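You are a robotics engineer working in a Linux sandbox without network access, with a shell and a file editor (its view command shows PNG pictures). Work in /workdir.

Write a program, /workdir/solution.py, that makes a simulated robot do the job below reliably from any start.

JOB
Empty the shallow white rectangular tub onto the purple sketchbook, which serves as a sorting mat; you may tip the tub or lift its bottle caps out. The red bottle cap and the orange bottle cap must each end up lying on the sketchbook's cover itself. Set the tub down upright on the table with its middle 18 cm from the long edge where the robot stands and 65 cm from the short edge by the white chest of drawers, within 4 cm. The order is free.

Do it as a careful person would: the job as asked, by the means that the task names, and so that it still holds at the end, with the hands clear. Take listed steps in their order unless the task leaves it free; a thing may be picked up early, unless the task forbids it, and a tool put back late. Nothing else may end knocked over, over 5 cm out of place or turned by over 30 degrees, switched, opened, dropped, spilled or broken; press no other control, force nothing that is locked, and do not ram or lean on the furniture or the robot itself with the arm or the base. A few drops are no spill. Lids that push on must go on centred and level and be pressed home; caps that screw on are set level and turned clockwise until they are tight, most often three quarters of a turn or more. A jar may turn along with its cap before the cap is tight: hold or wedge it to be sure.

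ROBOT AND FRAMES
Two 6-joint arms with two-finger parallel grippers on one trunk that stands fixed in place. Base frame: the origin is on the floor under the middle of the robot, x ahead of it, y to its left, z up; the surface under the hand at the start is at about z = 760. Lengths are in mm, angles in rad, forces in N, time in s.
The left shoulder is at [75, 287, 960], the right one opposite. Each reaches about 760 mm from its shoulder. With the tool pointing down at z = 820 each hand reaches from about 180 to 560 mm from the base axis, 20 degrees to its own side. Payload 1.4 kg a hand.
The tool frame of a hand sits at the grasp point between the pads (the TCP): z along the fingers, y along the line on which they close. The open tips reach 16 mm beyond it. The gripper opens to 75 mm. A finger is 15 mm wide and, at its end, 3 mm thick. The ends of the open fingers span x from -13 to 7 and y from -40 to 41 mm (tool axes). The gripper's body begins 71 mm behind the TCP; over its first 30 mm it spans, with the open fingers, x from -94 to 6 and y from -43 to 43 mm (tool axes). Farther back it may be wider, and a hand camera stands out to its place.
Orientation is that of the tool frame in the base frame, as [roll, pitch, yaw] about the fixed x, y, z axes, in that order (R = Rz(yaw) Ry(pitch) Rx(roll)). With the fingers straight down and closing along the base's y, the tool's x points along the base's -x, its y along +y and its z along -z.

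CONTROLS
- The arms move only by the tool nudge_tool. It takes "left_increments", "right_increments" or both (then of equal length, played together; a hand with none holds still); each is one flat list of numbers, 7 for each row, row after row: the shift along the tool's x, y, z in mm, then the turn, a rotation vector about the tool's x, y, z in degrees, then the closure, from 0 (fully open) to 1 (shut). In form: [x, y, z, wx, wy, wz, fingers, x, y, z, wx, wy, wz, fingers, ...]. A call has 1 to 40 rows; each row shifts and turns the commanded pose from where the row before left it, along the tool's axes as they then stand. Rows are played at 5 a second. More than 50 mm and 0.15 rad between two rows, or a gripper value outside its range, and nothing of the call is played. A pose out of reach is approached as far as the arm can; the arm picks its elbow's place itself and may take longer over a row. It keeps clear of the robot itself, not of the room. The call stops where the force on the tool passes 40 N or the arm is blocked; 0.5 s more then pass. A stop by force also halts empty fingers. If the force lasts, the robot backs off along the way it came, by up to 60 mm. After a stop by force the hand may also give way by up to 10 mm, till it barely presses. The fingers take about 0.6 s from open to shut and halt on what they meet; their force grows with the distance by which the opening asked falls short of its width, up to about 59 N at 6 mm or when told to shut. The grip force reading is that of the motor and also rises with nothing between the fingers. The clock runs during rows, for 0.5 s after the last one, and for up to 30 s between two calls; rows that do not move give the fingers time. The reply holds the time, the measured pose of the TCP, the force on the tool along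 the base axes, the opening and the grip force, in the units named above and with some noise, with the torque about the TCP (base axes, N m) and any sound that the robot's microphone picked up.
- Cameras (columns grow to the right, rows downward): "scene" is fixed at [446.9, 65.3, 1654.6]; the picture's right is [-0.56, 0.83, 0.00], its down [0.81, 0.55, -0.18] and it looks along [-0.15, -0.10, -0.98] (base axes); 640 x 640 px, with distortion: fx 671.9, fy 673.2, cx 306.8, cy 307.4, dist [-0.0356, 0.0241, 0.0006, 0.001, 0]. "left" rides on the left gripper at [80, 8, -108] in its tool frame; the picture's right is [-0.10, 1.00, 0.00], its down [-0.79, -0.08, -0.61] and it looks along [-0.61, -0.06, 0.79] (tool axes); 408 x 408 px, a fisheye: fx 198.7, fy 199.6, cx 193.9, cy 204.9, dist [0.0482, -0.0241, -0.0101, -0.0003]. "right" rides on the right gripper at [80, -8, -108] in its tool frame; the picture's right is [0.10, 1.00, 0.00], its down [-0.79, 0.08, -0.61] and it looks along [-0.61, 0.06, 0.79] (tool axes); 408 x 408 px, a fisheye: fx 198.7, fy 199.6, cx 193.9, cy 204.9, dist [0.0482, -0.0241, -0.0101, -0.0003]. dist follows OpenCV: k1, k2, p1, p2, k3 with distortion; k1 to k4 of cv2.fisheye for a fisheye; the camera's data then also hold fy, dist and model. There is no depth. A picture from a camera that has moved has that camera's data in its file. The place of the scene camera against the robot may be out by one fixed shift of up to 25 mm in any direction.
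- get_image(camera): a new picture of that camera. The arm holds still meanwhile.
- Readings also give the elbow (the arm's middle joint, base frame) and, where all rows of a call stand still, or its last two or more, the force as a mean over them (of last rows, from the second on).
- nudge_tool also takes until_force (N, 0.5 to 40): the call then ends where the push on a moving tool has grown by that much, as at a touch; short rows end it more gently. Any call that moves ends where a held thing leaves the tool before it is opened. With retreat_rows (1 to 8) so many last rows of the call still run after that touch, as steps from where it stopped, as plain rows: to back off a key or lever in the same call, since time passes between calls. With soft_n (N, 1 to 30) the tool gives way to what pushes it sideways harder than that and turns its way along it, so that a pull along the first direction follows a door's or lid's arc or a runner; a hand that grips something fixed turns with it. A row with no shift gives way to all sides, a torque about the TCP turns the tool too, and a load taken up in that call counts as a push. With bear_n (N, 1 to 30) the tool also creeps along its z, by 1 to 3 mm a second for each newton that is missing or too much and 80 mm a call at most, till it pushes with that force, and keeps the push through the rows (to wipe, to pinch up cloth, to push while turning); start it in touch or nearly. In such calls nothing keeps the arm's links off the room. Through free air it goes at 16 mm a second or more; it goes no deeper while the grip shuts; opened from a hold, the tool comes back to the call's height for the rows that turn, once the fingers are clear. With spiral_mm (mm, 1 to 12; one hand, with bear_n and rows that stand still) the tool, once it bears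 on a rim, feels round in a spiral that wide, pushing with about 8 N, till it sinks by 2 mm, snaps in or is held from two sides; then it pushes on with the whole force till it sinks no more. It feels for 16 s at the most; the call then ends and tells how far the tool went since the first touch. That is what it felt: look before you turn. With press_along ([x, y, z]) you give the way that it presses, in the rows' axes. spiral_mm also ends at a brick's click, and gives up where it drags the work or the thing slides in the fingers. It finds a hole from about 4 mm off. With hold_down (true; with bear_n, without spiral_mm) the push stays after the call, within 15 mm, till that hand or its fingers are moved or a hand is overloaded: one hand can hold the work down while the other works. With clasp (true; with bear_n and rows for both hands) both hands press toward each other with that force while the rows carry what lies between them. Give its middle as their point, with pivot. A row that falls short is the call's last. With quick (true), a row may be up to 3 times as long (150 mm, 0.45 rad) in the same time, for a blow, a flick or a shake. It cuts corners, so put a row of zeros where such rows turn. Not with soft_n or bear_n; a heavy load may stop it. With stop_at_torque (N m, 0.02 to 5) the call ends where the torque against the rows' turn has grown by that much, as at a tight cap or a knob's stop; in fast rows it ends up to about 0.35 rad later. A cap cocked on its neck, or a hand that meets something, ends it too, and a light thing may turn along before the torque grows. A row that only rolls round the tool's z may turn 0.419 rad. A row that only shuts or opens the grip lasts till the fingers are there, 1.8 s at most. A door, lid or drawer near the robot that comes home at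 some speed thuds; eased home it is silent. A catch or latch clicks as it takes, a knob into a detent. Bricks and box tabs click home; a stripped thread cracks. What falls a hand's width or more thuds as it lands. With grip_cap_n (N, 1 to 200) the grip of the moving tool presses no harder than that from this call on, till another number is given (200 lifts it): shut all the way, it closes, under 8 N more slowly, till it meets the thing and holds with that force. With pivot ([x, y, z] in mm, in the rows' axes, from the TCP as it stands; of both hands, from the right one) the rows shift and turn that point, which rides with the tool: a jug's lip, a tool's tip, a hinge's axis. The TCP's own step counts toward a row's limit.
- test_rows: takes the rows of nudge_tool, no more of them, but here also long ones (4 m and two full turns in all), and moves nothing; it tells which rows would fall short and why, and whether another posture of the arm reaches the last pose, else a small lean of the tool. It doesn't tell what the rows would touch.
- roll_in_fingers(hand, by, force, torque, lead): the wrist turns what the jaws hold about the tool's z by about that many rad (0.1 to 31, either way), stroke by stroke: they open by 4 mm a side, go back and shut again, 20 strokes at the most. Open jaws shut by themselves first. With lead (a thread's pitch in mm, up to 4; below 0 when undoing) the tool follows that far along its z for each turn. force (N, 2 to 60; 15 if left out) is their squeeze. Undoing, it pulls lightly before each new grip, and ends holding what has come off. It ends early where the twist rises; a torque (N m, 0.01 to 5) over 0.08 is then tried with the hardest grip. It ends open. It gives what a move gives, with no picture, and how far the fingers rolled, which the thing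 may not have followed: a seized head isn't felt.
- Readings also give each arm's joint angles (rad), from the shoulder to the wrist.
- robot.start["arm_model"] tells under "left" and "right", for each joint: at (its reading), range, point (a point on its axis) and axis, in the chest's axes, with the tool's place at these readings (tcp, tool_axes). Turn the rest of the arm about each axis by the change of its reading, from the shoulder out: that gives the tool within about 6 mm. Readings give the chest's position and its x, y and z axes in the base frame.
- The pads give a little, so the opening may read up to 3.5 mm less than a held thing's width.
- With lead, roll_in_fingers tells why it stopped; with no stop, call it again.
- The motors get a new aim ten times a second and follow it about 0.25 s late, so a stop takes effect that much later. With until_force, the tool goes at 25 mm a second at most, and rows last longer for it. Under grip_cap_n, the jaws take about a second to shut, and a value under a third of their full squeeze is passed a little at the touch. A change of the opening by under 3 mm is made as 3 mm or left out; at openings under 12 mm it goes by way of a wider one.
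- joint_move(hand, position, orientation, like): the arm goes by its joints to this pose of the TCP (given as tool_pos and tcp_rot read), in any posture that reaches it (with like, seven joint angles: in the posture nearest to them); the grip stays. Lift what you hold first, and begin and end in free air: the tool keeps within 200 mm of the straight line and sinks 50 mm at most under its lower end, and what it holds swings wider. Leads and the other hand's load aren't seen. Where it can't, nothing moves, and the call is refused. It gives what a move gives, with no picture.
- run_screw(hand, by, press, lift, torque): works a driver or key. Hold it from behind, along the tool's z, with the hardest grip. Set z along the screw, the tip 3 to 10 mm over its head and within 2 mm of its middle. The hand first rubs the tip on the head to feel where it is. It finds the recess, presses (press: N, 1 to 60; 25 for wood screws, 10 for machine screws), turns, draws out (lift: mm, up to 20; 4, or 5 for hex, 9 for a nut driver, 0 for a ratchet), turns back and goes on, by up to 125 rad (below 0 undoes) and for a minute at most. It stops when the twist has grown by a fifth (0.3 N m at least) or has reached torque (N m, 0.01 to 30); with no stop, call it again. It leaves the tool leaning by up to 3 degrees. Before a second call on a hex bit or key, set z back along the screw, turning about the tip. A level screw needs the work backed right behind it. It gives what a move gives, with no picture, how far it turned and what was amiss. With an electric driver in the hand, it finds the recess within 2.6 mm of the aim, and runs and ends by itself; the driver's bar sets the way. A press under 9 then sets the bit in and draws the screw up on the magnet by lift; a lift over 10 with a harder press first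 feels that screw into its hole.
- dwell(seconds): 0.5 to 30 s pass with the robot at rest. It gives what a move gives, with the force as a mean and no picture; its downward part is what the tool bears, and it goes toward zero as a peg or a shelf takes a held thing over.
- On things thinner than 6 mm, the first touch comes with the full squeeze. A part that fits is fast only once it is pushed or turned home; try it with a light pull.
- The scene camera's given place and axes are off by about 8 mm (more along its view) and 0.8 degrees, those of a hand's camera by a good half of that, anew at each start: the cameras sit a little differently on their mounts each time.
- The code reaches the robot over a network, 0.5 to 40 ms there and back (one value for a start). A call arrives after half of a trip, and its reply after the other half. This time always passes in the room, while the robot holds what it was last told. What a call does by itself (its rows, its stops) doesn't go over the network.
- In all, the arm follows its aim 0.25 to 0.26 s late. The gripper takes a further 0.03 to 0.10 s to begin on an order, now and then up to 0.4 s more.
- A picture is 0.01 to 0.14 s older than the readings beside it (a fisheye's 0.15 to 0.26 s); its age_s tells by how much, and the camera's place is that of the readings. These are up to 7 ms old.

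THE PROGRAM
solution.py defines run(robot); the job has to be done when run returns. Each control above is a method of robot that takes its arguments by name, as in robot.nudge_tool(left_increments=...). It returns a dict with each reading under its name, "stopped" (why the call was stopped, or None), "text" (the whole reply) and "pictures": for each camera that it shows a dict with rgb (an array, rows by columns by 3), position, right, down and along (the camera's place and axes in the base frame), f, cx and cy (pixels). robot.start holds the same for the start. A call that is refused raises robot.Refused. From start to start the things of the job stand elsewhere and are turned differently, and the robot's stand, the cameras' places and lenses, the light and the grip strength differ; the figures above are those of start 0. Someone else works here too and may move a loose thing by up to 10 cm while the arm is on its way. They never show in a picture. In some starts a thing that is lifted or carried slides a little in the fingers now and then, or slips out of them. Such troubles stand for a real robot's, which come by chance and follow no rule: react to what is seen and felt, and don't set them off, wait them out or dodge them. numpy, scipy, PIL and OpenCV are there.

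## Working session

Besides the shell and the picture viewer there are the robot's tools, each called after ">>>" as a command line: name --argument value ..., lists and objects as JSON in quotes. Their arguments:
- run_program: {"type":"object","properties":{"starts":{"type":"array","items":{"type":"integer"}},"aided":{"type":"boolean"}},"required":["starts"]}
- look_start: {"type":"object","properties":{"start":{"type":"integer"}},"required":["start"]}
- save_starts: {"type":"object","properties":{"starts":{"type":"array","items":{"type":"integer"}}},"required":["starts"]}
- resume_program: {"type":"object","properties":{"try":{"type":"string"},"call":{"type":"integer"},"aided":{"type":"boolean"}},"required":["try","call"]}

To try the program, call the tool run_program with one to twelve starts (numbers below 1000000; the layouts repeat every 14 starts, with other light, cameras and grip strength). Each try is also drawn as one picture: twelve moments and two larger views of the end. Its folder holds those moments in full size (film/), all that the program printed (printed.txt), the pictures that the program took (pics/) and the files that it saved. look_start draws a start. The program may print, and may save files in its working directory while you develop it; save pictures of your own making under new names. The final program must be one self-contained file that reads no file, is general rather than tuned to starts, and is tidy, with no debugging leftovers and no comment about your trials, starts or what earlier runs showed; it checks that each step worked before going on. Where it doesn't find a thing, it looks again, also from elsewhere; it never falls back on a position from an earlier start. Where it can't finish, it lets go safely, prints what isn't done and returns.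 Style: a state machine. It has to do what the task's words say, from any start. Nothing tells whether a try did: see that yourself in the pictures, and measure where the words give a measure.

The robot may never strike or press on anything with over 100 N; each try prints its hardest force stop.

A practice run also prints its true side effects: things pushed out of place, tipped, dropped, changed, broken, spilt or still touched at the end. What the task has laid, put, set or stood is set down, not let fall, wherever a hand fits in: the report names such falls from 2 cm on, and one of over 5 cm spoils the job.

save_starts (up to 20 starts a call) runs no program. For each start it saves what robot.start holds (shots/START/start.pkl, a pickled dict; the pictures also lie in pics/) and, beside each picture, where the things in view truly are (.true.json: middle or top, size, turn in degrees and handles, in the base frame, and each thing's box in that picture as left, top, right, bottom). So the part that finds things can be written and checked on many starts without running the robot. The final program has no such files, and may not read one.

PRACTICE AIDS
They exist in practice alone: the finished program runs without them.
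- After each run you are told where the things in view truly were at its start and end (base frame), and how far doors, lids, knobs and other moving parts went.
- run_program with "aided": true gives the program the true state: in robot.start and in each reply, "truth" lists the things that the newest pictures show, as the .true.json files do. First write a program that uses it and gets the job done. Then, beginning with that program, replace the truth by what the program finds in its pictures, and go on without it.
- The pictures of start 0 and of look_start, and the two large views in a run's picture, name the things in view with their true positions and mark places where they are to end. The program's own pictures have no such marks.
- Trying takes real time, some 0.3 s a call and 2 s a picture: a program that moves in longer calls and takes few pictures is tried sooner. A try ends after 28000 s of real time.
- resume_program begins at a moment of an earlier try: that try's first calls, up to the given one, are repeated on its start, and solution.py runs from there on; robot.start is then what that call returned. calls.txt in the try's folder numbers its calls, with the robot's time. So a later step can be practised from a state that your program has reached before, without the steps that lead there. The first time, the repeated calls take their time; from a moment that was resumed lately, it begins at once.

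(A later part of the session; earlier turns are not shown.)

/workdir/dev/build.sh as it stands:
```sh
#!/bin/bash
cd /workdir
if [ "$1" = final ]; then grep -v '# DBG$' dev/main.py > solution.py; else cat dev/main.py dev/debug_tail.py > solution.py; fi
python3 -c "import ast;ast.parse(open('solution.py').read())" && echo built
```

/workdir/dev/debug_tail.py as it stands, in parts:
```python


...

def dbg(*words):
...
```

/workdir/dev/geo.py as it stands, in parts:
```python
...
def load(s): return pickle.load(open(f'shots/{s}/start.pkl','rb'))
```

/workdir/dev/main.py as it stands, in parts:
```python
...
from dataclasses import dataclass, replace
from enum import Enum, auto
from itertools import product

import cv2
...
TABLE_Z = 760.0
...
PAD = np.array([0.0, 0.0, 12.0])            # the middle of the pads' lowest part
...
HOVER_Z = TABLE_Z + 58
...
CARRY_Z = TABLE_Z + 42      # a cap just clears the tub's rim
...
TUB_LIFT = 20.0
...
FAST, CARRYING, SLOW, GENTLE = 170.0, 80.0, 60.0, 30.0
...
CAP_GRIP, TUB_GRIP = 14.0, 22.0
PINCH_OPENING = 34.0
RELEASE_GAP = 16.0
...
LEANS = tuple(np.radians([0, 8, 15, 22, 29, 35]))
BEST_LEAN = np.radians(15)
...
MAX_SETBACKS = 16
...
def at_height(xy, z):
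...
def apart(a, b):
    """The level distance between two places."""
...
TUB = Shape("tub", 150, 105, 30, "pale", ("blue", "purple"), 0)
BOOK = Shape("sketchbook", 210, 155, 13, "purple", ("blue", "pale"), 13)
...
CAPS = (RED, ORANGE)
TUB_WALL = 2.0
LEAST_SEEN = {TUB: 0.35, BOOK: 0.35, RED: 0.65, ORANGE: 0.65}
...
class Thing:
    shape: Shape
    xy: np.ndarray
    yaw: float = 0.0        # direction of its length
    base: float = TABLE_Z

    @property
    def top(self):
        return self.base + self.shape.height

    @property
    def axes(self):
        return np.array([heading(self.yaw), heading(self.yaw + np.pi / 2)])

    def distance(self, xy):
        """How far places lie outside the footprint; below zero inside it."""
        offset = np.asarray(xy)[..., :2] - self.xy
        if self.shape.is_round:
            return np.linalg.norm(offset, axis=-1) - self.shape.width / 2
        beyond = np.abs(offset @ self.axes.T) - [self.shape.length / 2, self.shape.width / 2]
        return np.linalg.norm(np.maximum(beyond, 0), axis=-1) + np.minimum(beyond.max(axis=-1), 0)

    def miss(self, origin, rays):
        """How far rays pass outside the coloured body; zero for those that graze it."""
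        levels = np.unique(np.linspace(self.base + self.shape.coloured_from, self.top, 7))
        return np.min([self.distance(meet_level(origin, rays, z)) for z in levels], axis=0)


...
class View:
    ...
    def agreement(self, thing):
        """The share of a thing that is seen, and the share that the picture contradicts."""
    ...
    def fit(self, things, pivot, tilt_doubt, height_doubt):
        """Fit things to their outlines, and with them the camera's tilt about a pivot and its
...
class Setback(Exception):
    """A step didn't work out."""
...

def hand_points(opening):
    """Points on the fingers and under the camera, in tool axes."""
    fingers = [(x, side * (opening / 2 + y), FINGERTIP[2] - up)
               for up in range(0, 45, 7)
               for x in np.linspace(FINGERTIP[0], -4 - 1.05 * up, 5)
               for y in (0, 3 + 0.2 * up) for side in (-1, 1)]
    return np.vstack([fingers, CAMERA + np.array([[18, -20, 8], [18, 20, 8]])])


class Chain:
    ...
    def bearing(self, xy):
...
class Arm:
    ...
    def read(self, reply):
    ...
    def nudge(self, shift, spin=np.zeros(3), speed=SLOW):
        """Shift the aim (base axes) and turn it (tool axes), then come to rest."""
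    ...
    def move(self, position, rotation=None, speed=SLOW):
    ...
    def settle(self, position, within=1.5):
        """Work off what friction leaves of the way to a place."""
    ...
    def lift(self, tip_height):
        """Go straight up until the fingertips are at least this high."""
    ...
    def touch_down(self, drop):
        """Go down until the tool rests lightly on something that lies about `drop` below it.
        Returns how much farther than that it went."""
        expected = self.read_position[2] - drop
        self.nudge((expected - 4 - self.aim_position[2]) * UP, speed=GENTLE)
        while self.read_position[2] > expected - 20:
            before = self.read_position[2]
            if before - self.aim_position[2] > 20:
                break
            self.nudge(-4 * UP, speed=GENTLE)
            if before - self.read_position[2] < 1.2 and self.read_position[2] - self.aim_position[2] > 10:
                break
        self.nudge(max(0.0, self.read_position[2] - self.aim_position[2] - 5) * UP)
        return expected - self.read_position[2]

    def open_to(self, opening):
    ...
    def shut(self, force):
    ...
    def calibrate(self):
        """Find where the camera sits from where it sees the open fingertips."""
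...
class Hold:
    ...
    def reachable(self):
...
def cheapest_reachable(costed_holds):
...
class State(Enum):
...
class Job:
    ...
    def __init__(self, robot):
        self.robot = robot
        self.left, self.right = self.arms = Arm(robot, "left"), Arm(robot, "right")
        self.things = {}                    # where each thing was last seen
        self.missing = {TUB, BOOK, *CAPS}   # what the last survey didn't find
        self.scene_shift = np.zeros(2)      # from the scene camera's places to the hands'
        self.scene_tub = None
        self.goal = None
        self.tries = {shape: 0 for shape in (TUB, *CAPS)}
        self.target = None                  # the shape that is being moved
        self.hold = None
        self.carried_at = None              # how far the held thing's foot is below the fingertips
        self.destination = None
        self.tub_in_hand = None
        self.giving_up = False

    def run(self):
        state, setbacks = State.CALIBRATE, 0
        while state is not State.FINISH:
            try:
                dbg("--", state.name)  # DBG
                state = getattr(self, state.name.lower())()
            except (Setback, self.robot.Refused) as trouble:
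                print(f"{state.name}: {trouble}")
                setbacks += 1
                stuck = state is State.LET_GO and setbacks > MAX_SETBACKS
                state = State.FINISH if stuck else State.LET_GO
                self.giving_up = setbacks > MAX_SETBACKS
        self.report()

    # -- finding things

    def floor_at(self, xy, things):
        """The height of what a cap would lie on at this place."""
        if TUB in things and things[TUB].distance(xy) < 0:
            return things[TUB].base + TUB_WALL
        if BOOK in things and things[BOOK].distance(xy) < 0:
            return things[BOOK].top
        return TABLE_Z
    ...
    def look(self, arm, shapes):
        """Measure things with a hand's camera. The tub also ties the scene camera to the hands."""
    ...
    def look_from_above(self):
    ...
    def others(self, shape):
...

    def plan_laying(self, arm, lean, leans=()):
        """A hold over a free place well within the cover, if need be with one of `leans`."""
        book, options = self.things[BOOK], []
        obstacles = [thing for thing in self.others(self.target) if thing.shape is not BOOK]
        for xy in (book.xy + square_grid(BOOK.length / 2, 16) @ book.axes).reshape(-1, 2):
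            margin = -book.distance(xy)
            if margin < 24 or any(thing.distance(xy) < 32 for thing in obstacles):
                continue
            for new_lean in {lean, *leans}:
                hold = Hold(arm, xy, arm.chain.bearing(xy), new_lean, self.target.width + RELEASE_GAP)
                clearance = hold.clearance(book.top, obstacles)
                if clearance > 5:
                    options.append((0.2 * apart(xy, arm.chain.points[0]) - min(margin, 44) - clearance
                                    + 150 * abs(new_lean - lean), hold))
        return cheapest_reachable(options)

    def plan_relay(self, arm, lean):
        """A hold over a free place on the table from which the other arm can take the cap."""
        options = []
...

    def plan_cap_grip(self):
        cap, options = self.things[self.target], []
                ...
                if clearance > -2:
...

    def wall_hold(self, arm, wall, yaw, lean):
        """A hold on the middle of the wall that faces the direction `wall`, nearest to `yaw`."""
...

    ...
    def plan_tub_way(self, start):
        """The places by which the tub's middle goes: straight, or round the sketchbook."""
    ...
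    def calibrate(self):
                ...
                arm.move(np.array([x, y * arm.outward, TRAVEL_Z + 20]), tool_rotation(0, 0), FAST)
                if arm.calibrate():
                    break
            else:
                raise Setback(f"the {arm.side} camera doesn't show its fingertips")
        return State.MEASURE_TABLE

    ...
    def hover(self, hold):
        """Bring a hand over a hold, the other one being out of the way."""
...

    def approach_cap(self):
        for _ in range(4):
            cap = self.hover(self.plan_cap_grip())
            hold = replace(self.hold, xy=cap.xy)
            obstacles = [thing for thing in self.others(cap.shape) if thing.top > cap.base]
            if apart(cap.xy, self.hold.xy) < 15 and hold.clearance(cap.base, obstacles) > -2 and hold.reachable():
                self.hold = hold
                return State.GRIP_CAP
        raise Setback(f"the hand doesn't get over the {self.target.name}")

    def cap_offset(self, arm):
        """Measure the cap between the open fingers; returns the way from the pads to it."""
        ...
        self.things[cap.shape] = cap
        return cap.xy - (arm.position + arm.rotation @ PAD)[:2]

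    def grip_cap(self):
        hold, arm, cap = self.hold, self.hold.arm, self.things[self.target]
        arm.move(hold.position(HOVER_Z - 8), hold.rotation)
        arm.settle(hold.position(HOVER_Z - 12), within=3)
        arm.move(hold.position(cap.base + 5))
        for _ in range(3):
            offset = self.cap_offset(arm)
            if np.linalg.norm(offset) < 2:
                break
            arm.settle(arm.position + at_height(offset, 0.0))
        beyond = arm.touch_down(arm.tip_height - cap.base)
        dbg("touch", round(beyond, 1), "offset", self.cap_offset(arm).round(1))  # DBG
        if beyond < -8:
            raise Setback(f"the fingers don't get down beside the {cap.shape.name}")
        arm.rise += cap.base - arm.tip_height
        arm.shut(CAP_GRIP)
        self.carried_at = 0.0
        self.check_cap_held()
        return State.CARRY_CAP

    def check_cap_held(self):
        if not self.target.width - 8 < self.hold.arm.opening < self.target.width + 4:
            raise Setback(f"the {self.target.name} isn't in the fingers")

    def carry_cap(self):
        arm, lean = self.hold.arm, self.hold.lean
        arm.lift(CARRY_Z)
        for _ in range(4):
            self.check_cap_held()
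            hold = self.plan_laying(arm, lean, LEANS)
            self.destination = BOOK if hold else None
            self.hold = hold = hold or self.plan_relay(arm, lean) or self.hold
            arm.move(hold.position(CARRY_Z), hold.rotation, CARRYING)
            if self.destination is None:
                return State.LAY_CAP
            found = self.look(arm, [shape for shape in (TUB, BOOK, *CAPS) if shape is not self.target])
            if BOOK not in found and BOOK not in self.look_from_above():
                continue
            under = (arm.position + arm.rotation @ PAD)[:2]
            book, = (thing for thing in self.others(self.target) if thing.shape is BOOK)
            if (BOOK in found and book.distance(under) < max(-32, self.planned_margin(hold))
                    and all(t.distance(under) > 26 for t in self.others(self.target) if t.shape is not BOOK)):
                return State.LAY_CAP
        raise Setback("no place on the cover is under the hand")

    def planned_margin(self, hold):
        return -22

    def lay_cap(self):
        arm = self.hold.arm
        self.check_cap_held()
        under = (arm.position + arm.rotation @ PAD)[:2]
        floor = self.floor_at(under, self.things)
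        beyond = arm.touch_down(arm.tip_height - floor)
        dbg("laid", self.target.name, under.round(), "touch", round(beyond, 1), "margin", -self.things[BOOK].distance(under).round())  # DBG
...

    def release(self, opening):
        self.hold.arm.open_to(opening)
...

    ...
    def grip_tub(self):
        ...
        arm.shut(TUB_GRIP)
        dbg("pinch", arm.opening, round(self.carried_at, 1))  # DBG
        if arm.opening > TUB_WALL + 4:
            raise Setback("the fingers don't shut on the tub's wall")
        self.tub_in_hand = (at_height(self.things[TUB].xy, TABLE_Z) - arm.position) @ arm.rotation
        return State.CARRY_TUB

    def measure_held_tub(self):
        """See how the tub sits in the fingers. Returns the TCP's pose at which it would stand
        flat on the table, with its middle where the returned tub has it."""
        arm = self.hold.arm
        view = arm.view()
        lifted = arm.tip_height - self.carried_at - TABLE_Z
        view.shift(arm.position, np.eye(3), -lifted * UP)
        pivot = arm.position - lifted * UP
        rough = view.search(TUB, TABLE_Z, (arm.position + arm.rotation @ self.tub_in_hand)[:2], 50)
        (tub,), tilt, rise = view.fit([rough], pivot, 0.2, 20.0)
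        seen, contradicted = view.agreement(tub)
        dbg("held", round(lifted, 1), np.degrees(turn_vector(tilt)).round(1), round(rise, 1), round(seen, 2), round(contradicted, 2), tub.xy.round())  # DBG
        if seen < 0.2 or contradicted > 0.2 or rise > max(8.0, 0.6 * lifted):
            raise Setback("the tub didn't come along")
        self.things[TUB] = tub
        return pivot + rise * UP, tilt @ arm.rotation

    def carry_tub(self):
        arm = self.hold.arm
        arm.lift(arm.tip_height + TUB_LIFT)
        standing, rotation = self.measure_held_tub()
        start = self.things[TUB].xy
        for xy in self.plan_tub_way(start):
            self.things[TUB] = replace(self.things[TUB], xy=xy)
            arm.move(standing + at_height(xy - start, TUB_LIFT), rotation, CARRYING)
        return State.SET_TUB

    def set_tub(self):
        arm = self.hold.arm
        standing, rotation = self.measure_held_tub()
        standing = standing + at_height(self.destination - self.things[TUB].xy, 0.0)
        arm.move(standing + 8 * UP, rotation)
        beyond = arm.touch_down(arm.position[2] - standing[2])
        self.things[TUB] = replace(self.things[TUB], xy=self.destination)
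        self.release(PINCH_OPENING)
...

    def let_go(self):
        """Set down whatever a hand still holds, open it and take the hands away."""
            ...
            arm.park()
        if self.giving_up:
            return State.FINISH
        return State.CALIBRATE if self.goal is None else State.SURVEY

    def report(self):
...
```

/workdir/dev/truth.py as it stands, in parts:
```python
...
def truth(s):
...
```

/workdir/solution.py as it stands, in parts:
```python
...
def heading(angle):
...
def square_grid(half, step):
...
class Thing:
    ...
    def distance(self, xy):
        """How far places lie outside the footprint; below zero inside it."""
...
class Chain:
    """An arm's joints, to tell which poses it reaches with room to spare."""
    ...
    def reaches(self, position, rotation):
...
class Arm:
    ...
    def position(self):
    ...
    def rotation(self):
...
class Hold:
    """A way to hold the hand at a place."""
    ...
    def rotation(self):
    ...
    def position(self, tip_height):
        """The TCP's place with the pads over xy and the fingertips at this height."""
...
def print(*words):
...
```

View /tmp/m.png

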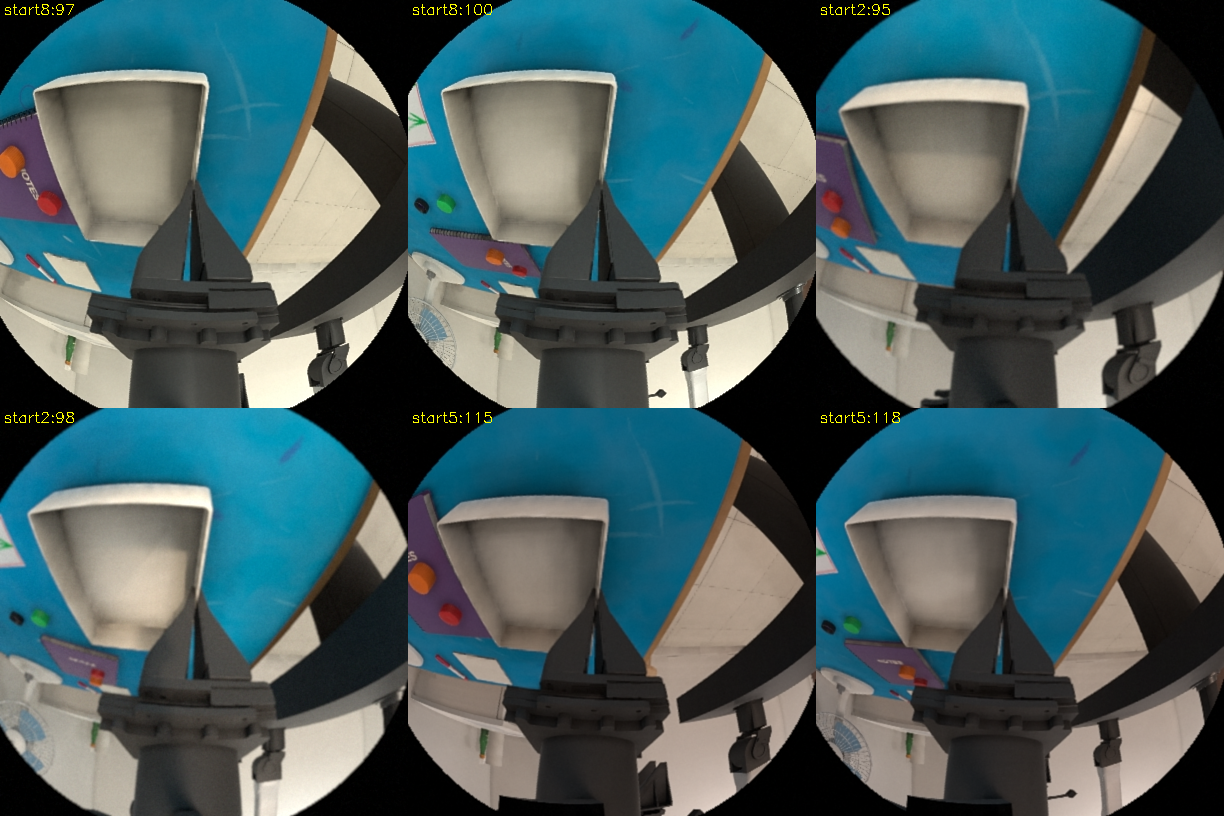

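```bash
cd /workdir && cat dev/t3.py; cat dev/truth.py | head -40; cat > dev/t4.py <<'EOF'
import sys, pickle, json, numpy as np
sys.path.insert(0,'/workdir'); sys.path.insert(0,'/workdir/dev')
import solution as S
d=pickle.load(open('shots/0/start.pkl','rb'))
ch=S.Chain(d,'left')
print(ch.points.round(), ch.low, ch.high)
for lean in (0,8,15,22,29,35,40,45):
    out=[]
    for b in (-0.7,-0.3,0):
        best=0
        for r in range(450,720,5):
            xy=ch.points[0,:2]+r*S.heading(b)
            class A: chain=ch
            h=S.Hold(A,xy,b,np.radians(lean),46)
            if all(ch.reaches(h.position(z),h.rotation) for z in (773,802)): best=r
        out.append(best)
    cam=(h.position(773)+h.rotation@(S.CAMERA+[18,0,8]))[2]
    print(lean,out,round(cam))
EOF
python3 dev/t4.py
```

```text
import sys,time,pickle; sys.path.insert(0,'.'); sys.path.insert(0,'dev')
import solution as S, numpy as np
from truth import truth
class Fake:
    def __init__(s,d): s.start=d
    def get_image(s,camera): return s.start
np.set_printoptions(precision=0,suppress=True,linewidth=200)
for n in map(int,sys.argv[1:]):
    d=pickle.load(open(f'shots/{n}/start.pkl','rb')); J=S.Job(Fake(d)); t0=time.time(); f=J.look_from_above(); t1=time.time()
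    if len(f)<4: print(n,'missing',[k.name for k in f]); continue
    J.goal=J.things[S.TUB].xy+[30,-230]; J.missing=set(); J.target=S.RED
    h=J.plan_cap_grip(); t2=time.time(); l=J.plan_laying(h.arm,h.lean,S.LEANS); t3=time.time(); g,dst=J.plan_tub_grip(); t4=time.time()
    D=lambda h:(h.arm.side[0],h.xy,round(np.degrees(h.yaw)),round(np.degrees(h.lean)),h.opening)
    print(n,*D(h),'|',*D(l),round(-J.things[S.BOOK].distance(l.xy)),'|',*D(g),'| t %.1f %.1f %.1f %.1f'%(t1-t0,t2-t1,t3-t2,t4-t3))
import json,glob,pickle,numpy as np
def truth(s):
    out={}
    for f in glob.glob(f'shots/{s}/pics/*.true.json'):
        for t in json.load(open(f))['things']:
            out[(t['name'],tuple(t.get('centre',t.get('top'))))]=t
    return list(out.values())
if __name__=='__main__':
  for s in range(20):
    d=pickle.load(open(f'shots/{s}/start.pkl','rb'))
    print('==',s,d['left_tool_pos'],d['right_tool_pos'],d['chest position'],d['pictures']['scene']['position'])
    for t in sorted(truth(s),key=lambda t:t['name']):
        if t['name'] in('bottle cap','cap tub','sketchbook','craft table'):
            print('   ',t['name'],t.get('centre',t.get('top')),t.get('size'),t.get('yaw'),t.get('tilt'))
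[[  60.  300.  919.]
 [  75.  287.  960.]
 [ 119.  247. 1217.]
 [ 305.   81. 1256.]
 [ 334.   54. 1182.]
 [ 305.   80. 1147.]] [-2.48309 -1.43589  0.55    -1.43589  0.13491 -1.95949] [2.91942 1.95949 2.95433 1.43589 3.00669 1.95949]
0 [475, 475, 475] 889
8 [510, 510, 510] 875
15 [540, 540, 540] 861
22 [575, 570, 575] 846
29 [605, 605, 605] 830
35 [630, 630, 630] 816
40 [650, 650, 650] 803
45 [670, 675, 670] 791
```

```bash
cd /workdir && cat > dev/t5.py <<'EOF'
import sys, numpy as np
sys.path.insert(0,'/workdir'); sys.path.insert(0,'/workdir/dev')
import solution as S
from truth import truth
for s in range(14):
    b=[t for t in truth(s) if t['name']=='sketchbook'][0]
    c=np.array(b['centre'][:2]); yaw=np.radians(b['yaw'])
    if b['size'][0]<b['size'][1]: yaw+=np.pi/2
    res=[]
    for a in np.radians(np.arange(0,360,30)):
        book=S.Thing(S.BOOK,c+100*S.heading(a),yaw)
        g=(book.xy+S.square_grid(105,3)@book.axes).reshape(-1,2)
        m=-book.distance(g)
        ok=m>=22
        res.append(int(min(np.linalg.norm(g[ok]-[60,300],axis=1).min(),np.linalg.norm(g[ok]-[60,-300],axis=1).min())))
    print(s,c,b['size'],b['yaw'],res)
EOF
python3 dev/t5.py
```

```text
0 [581.  72.] [155.0, 210.0, 13.0] 171.0 [596, 573, 532, 480, 433, 403, 405, 436, 457, 497, 548, 596]
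1 [546. 107.] [155.0, 210.0, 13.0] -178.0 [541, 519, 479, 429, 380, 348, 348, 379, 428, 479, 519, 541]
2 [523. 185.] [155.0, 210.0, 13.0] 164.0 [518, 492, 448, 396, 350, 325, 326, 353, 398, 450, 494, 519]
3 [582. 176.] [155.0, 210.0, 13.0] -1.0 [570, 555, 518, 468, 418, 382, 371, 393, 438, 490, 535, 563]
4 [573. 190.] [155.0, 210.0, 13.0] 1.0 [558, 544, 508, 458, 408, 371, 358, 379, 423, 475, 520, 550]
5 [603. 106.] [155.0, 210.0, 13.0] -177.0 [596, 575, 535, 485, 435, 403, 401, 431, 479, 530, 571, 595]
6 [570. 121.] [155.0, 210.0, 13.0] 92.0 [542, 519, 478, 428, 379, 349, 351, 384, 433, 484, 523, 543]
7 [614. 174.] [155.0, 210.0, 13.0] -176.0 [596, 581, 545, 496, 446, 407, 397, 419, 464, 516, 561, 589]
8 [616.  54.] [155.0, 210.0, 13.0] 94.0 [604, 577, 533, 481, 435, 412, 420, 457, 476, 516, 568, 610]
9 [603.  95.] [155.0, 210.0, 13.0] -89.0 [581, 557, 515, 464, 416, 388, 391, 425, 475, 521, 564, 583]
10 [526. 121.] [155.0, 210.0, 13.0] 3.0 [517, 497, 458, 407, 358, 325, 323, 354, 404, 454, 494, 516]
11 [577. 123.] [155.0, 210.0, 13.0] 165.0 [587, 561, 517, 465, 420, 394, 394, 421, 468, 513, 562, 587]
12 [597. 101.] [155.0, 210.0, 13.0] 1.0 [593, 572, 532, 481, 432, 400, 399, 429, 478, 529, 569, 592]
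13 [584. 117.] [155.0, 210.0, 13.0] -179.0 [577, 557, 518, 468, 418, 385, 382, 411, 459, 510, 552, 575]
```

```bash
cd /workdir && python3 - <<'EOF'
import cv2, numpy as np
P='runs/006_start0/pics/'
a,b,c=[cv2.imread(P+n+'.png') for n in ['117_right','145_right','148_right']]
g=lambda i:i[...,2]
m=np.dstack([g(b),g(b),g(a)]); m2=np.dstack([g(b),g(b),g(c)])
cv2.imwrite('/tmp/m.png',cv2.resize(np.hstack([m[30:290,:260],m2[30:290,:260]]),None,fx=2,fy=2))
EOF
```

```text
(no output)
```

View /tmp/m.png

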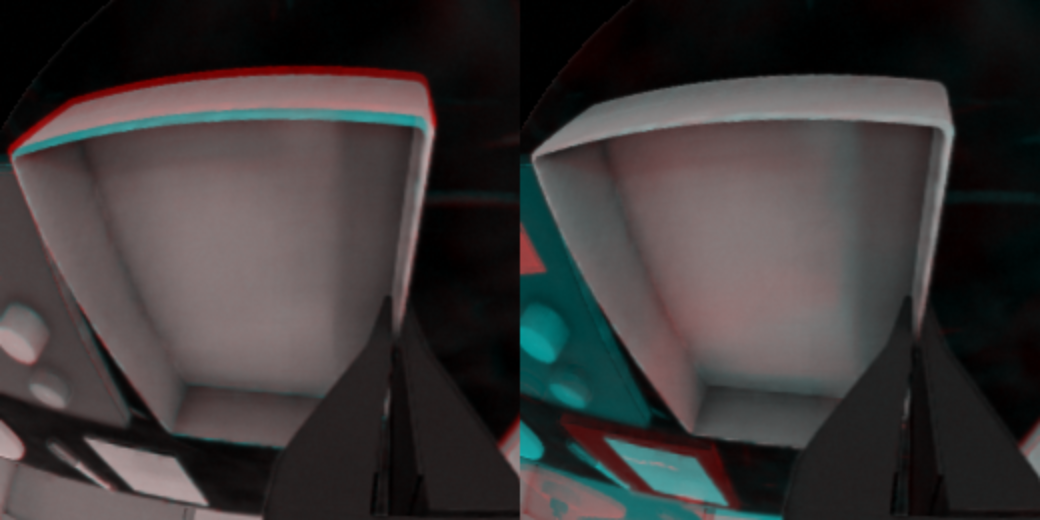

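```bash
cd /workdir && python3 - <<'EOF'
s=open('dev/main.py').read()
def sub(a,b,new):
    global s
    i=s.index(a); j=s.index(b,i)
    s=s[:i]+new+s[j:]
def rep(a,b):
    global s
    assert s.count(a)==1,(s.count(a),a)
    s=s.replace(a,b)

rep('''from enum import Enum, auto
''','''from enum import Enum, auto
from functools import lru_cache
''')
rep('''def hand_points(opening):''','''@lru_cache
def hand_points(opening):''')

sub('''        self.hold = None
        self.carried_at''','''    # -- finding things''','''        self.hold = None
        self.carried_at = None              # how far the held thing's foot is below the fingertips
        self.destination = None             # where the tub is being taken
        self.pinch = None                   # the view and the tub when the fingers shut on it
        self.setbacks = 0

    def run(self):
        state = State.CALIBRATE
        while state is not State.FINISH:
            try:
                dbg("--", state.name)  # DBG
                state = getattr(self, state.name.lower())()
            except (Setback, self.robot.Refused) as trouble:
                print(f"{state.name}: {trouble}")
                self.setbacks += 1
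                stuck = state is State.LET_GO and self.setbacks > MAX_SETBACKS
                state = State.FINISH if stuck else State.LET_GO
        self.report()

''')

sub('''    def plan_cap_grip(self):''','''    def wall_hold(''','''    def cap_clearance(self, hold):
        cap = self.things[self.target]
        return hold.clearance(cap.base, [thing for thing in self.others(self.target) if thing.top > cap.base])

    def plan_cap_grip(self):
        """A hold on the cap that leaves room round the fingers and suits the laying as well."""
        cap, options = self.things[self.target], []
        for arm, lean in product(self.arms, LEANS):
            laying = self.plan_laying(arm, lean)
            margin = -self.things[BOOK].distance(laying.xy) if laying else 0
            cost = 30 * abs(lean - BEST_LEAN) - 0.8 * min(margin, 40) + (60 if arm is self.right and not laying else 0)
            for yaw, gap in product(np.radians(np.arange(-120, 121, 10)), (6, 9, 12)):
                hold = Hold(arm, cap.xy, yaw, lean, cap.shape.width + 2 * gap)
                room = min(self.cap_clearance(hold), gap)
                if room > -2:
                    options.append((cost + 8 * abs(yaw - arm.chain.bearing(cap.xy)) - 6 * min(room, 9) - 0.3 * gap, hold))
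        return cheapest_reachable(options)

''')

rep('''                if arm.calibrate():
                    break
            else:
                raise Setback(f"the {arm.side} camera doesn't show its fingertips")
''','''                if arm.calibrate():
                    break
            else:
                print(f"the {arm.side} camera doesn't show its fingertips; its given place has to do")
''')

sub('''    def approach_cap(self):''','''    def cap_offset(''','''    def approach_cap(self):
        for _ in range(4):
            cap = self.hover(self.plan_cap_grip())
            hold = replace(self.hold, xy=cap.xy)
            if apart(cap.xy, self.hold.xy) < 15 and self.cap_clearance(hold) > -2 and hold.reachable():
                self.hold = hold
                return State.GRIP_CAP
        raise Setback(f"the hand doesn't get over the {self.target.name}")

''')

sub('''    def grip_cap(self):''','''    def check_cap_held(''','''    def grip_cap(self):
        hold, arm, cap = self.hold, self.hold.arm, self.things[self.target]
        arm.move(hold.position(HOVER_Z - 8), hold.rotation)
        arm.settle(hold.position(HOVER_Z - 12), within=3)
        arm.move(hold.position(cap.top))
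        offset = self.cap_offset(arm)
        for again in range(3):
            arm.nudge(at_height(offset, 14.0 if again else 0.0))
            arm.touch_down(arm.tip_height - cap.base)
            offset = self.cap_offset(arm)
            dbg("touch", round(arm.tip_height - cap.base, 1), "offset", (at_height(offset, 0) @ arm.rotation).round(1))  # DBG
            if np.linalg.norm(offset) < 3:
                break
        if arm.tip_height > cap.top - 4:
            raise Setback(f"the fingers don't get down beside the {cap.shape.name}")
        arm.rise += cap.base - arm.tip_height
        arm.shut(CAP_GRIP)
        self.carried_at = 0.0
        self.check_cap_held()
        return State.CARRY_CAP

''')

sub('''    def carry_cap(self):''','''    def release(''','''    def carry_cap(self):
        """Bring the cap over the cover or, if that is out of this arm's reach, to the other arm."""
        arm = self.hold.arm
        arm.lift(CARRY_Z)
        for _ in range(4):
            self.check_cap_held()
            laying = self.plan_laying(arm, self.hold.lean, LEANS)
            self.hold = laying or self.plan_relay(arm, self.hold.lean) or self.hold
            dbg("   laying", bool(laying), self.hold.xy.round(), round(np.degrees(self.hold.yaw)), round(np.degrees(self.hold.lean)))  # DBG
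            arm.move(self.hold.position(CARRY_Z), self.hold.rotation, CARRYING)
            if laying is None:
                return State.LAY_CAP
            planned = self.laying_room(laying.xy)
            if BOOK not in self.look(arm, [shape for shape in (TUB, BOOK, *CAPS) if shape is not self.target]):
                self.look_from_above()
            elif self.laying_room(arm.pad[:2]) > min(planned - 4, 15):
                return State.LAY_CAP
        raise Setback("no place on the cover is under the hand")

    def lay_cap(self):
        arm = self.hold.arm
        self.check_cap_held()
        floor = self.floor_at(arm.pad[:2], self.things)
        arm.touch_down(arm.tip_height - floor)
        dbg("laid", self.target.name, arm.pad.round(), "touch", round(arm.tip_height - floor, 1), "margin", -self.things[BOOK].distance(arm.pad).round())  # DBG
        self.things[self.target] = Thing(self.target, arm.pad[:2], base=floor)
        self.release(self.target.width + RELEASE_GAP)
        return State.SURVEY

''')

sub('''    def plan_laying(''','''    def plan_relay(''','''    def laying_room(self, xy):
        """The gap that the cap would keep at these places from the cover's edge and other things."""
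        gaps = [-thing.distance(xy) if thing.shape is BOOK else thing.distance(xy) - 8
                for thing in self.others(self.target)]
        return np.min(gaps, axis=0) - self.target.width / 2

    def plan_laying(self, arm, lean, leans=()):
        """A hold over a free place well within the cover, if need be with one of `leans`."""
        book, options = self.things[BOOK], []
        obstacles = [thing for thing in self.others(self.target) if thing.shape is not BOOK]
        places = (book.xy + square_grid(BOOK.length / 2, 16) @ book.axes).reshape(-1, 2)
        for xy, room in zip(places, self.laying_room(places)):
            for new_lean in {lean, *leans} if room > 8 else ():
                hold = Hold(arm, xy, arm.chain.bearing(xy), new_lean, self.target.width + RELEASE_GAP)
                clearance = hold.clearance(book.top, obstacles)
                if clearance > 5:
                    options.append((0.2 * apart(xy, arm.chain.points[0]) - min(room, 28) - clearance
                                    + 150 * abs(new_lean - lean), hold))
        return cheapest_reachable(options)

''')
rep('''    @property
    def tip_height(self):''','''    @property
    def pad(self):
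        return self.position + self.rotation @ PAD

    @property
    def tip_height(self):''')
rep('''        return cap.xy - (arm.position + arm.rotation @ PAD)[:2]''','''        return cap.xy - arm.pad[:2]''')
rep('''        """Go down until the tool rests lightly on something that lies about `drop` below it.
        Returns how much farther than that it went."""''','''        """Go down until the tool rests lightly on something that lies about `drop` below it."""''')
rep('''        return expected - self.read_position[2]
''','')

sub('''        dbg("pinch"''','''    def let_go(''','''        if arm.opening > TUB_WALL + 4:
            raise Setback("the fingers don't shut on the tub's wall")
        view = arm.view()
        (tub,), _, _ = view.fit([self.things[TUB]], arm.position, 0.02, 2.0)
        seen, contradicted = view.agreement(tub)
        dbg("pinch", arm.opening, round(self.carried_at, 1), tub.xy.round(), round(seen, 2), round(contradicted, 2), round(tub.distance(arm.pad), 1))  # DBG
        if seen < LEAST_SEEN[TUB] or contradicted > 0.2 or abs(tub.distance(arm.pad)) > 10:
            raise Setback("the tub's wall isn't between the fingers")
        self.things[TUB], self.pinch = tub, (view, tub)
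        return State.CARRY_TUB

    def check_tub_held(self):
        """A tub that is held fast shows in the hand's camera just as it did at the pinch."""
        then, tub = self.pinch
        now = self.hold.arm.view()
        now.position, now.axes = then.position, then.axes
        dbg("held", np.round(now.agreement(tub), 2), np.round(then.agreement(tub), 2), round(self.hold.arm.tip_height - TABLE_Z - self.carried_at, 1))  # DBG
        if now.agreement(tub)[1] > then.agreement(tub)[1] + 0.1:
            raise Setback("the tub has slid in the fingers")

    def carry_tub(self):
        arm, start = self.hold.arm, self.things[TUB].xy
        standing = arm.position
        arm.lift(arm.tip_height + TUB_LIFT)
        for xy in self.plan_tub_way(start):
            self.check_tub_held()
            arm.move(standing + at_height(xy - start, TUB_LIFT), speed=CARRYING)
            self.things[TUB] = replace(self.things[TUB], xy=xy)
        return State.SET_TUB

    def set_tub(self):
        arm = self.hold.arm
        arm.touch_down(arm.tip_height - self.carried_at - TABLE_Z)
        dbg("set", round(arm.tip_height - self.carried_at - TABLE_Z, 1))  # DBG
        self.release(PINCH_OPENING)
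        self.look(arm, (TUB,))
        return State.SURVEY

''')
rep('''        if self.giving_up:
''','''        if self.setbacks > MAX_SETBACKS:
''')
open('dev/main.py','w').write(s)
EOF
dev/build.sh && python3 dev/t3.py 0 1 5 8 9
```

```text
built
0 l [390.  59.] 0 22 48 | l [574. 123.] -19 22 46.0 45 | r [348.  28.] 90 15 34.0 | t 0.7 2.2 0.1 0.4
1 l [312.  67.] -40 15 48 | l [505. 163.] -17 15 46.0 46 | r [269.  37.] 91 15 34.0 | t 0.7 1.3 0.0 0.3
5 l [429. 113.] 0 15 48 | l [579. 155.] -16 15 46.0 46 | r [388.  82.] 90 15 34.0 | t 0.9 2.7 0.1 0.4
8 l [419.  59.] -50 15 48 | l [551.  83.] -24 15 46.0 41 | r [376.  27.] 89 15 34.0 | t 0.8 2.1 0.1 0.3
9 l [416. 123.] -30 15 48 | l [538. 137.] -19 15 46.0 41 | r [375.  94.] 90 15 34.0 | t 0.9 2.1 0.1 0.3
```

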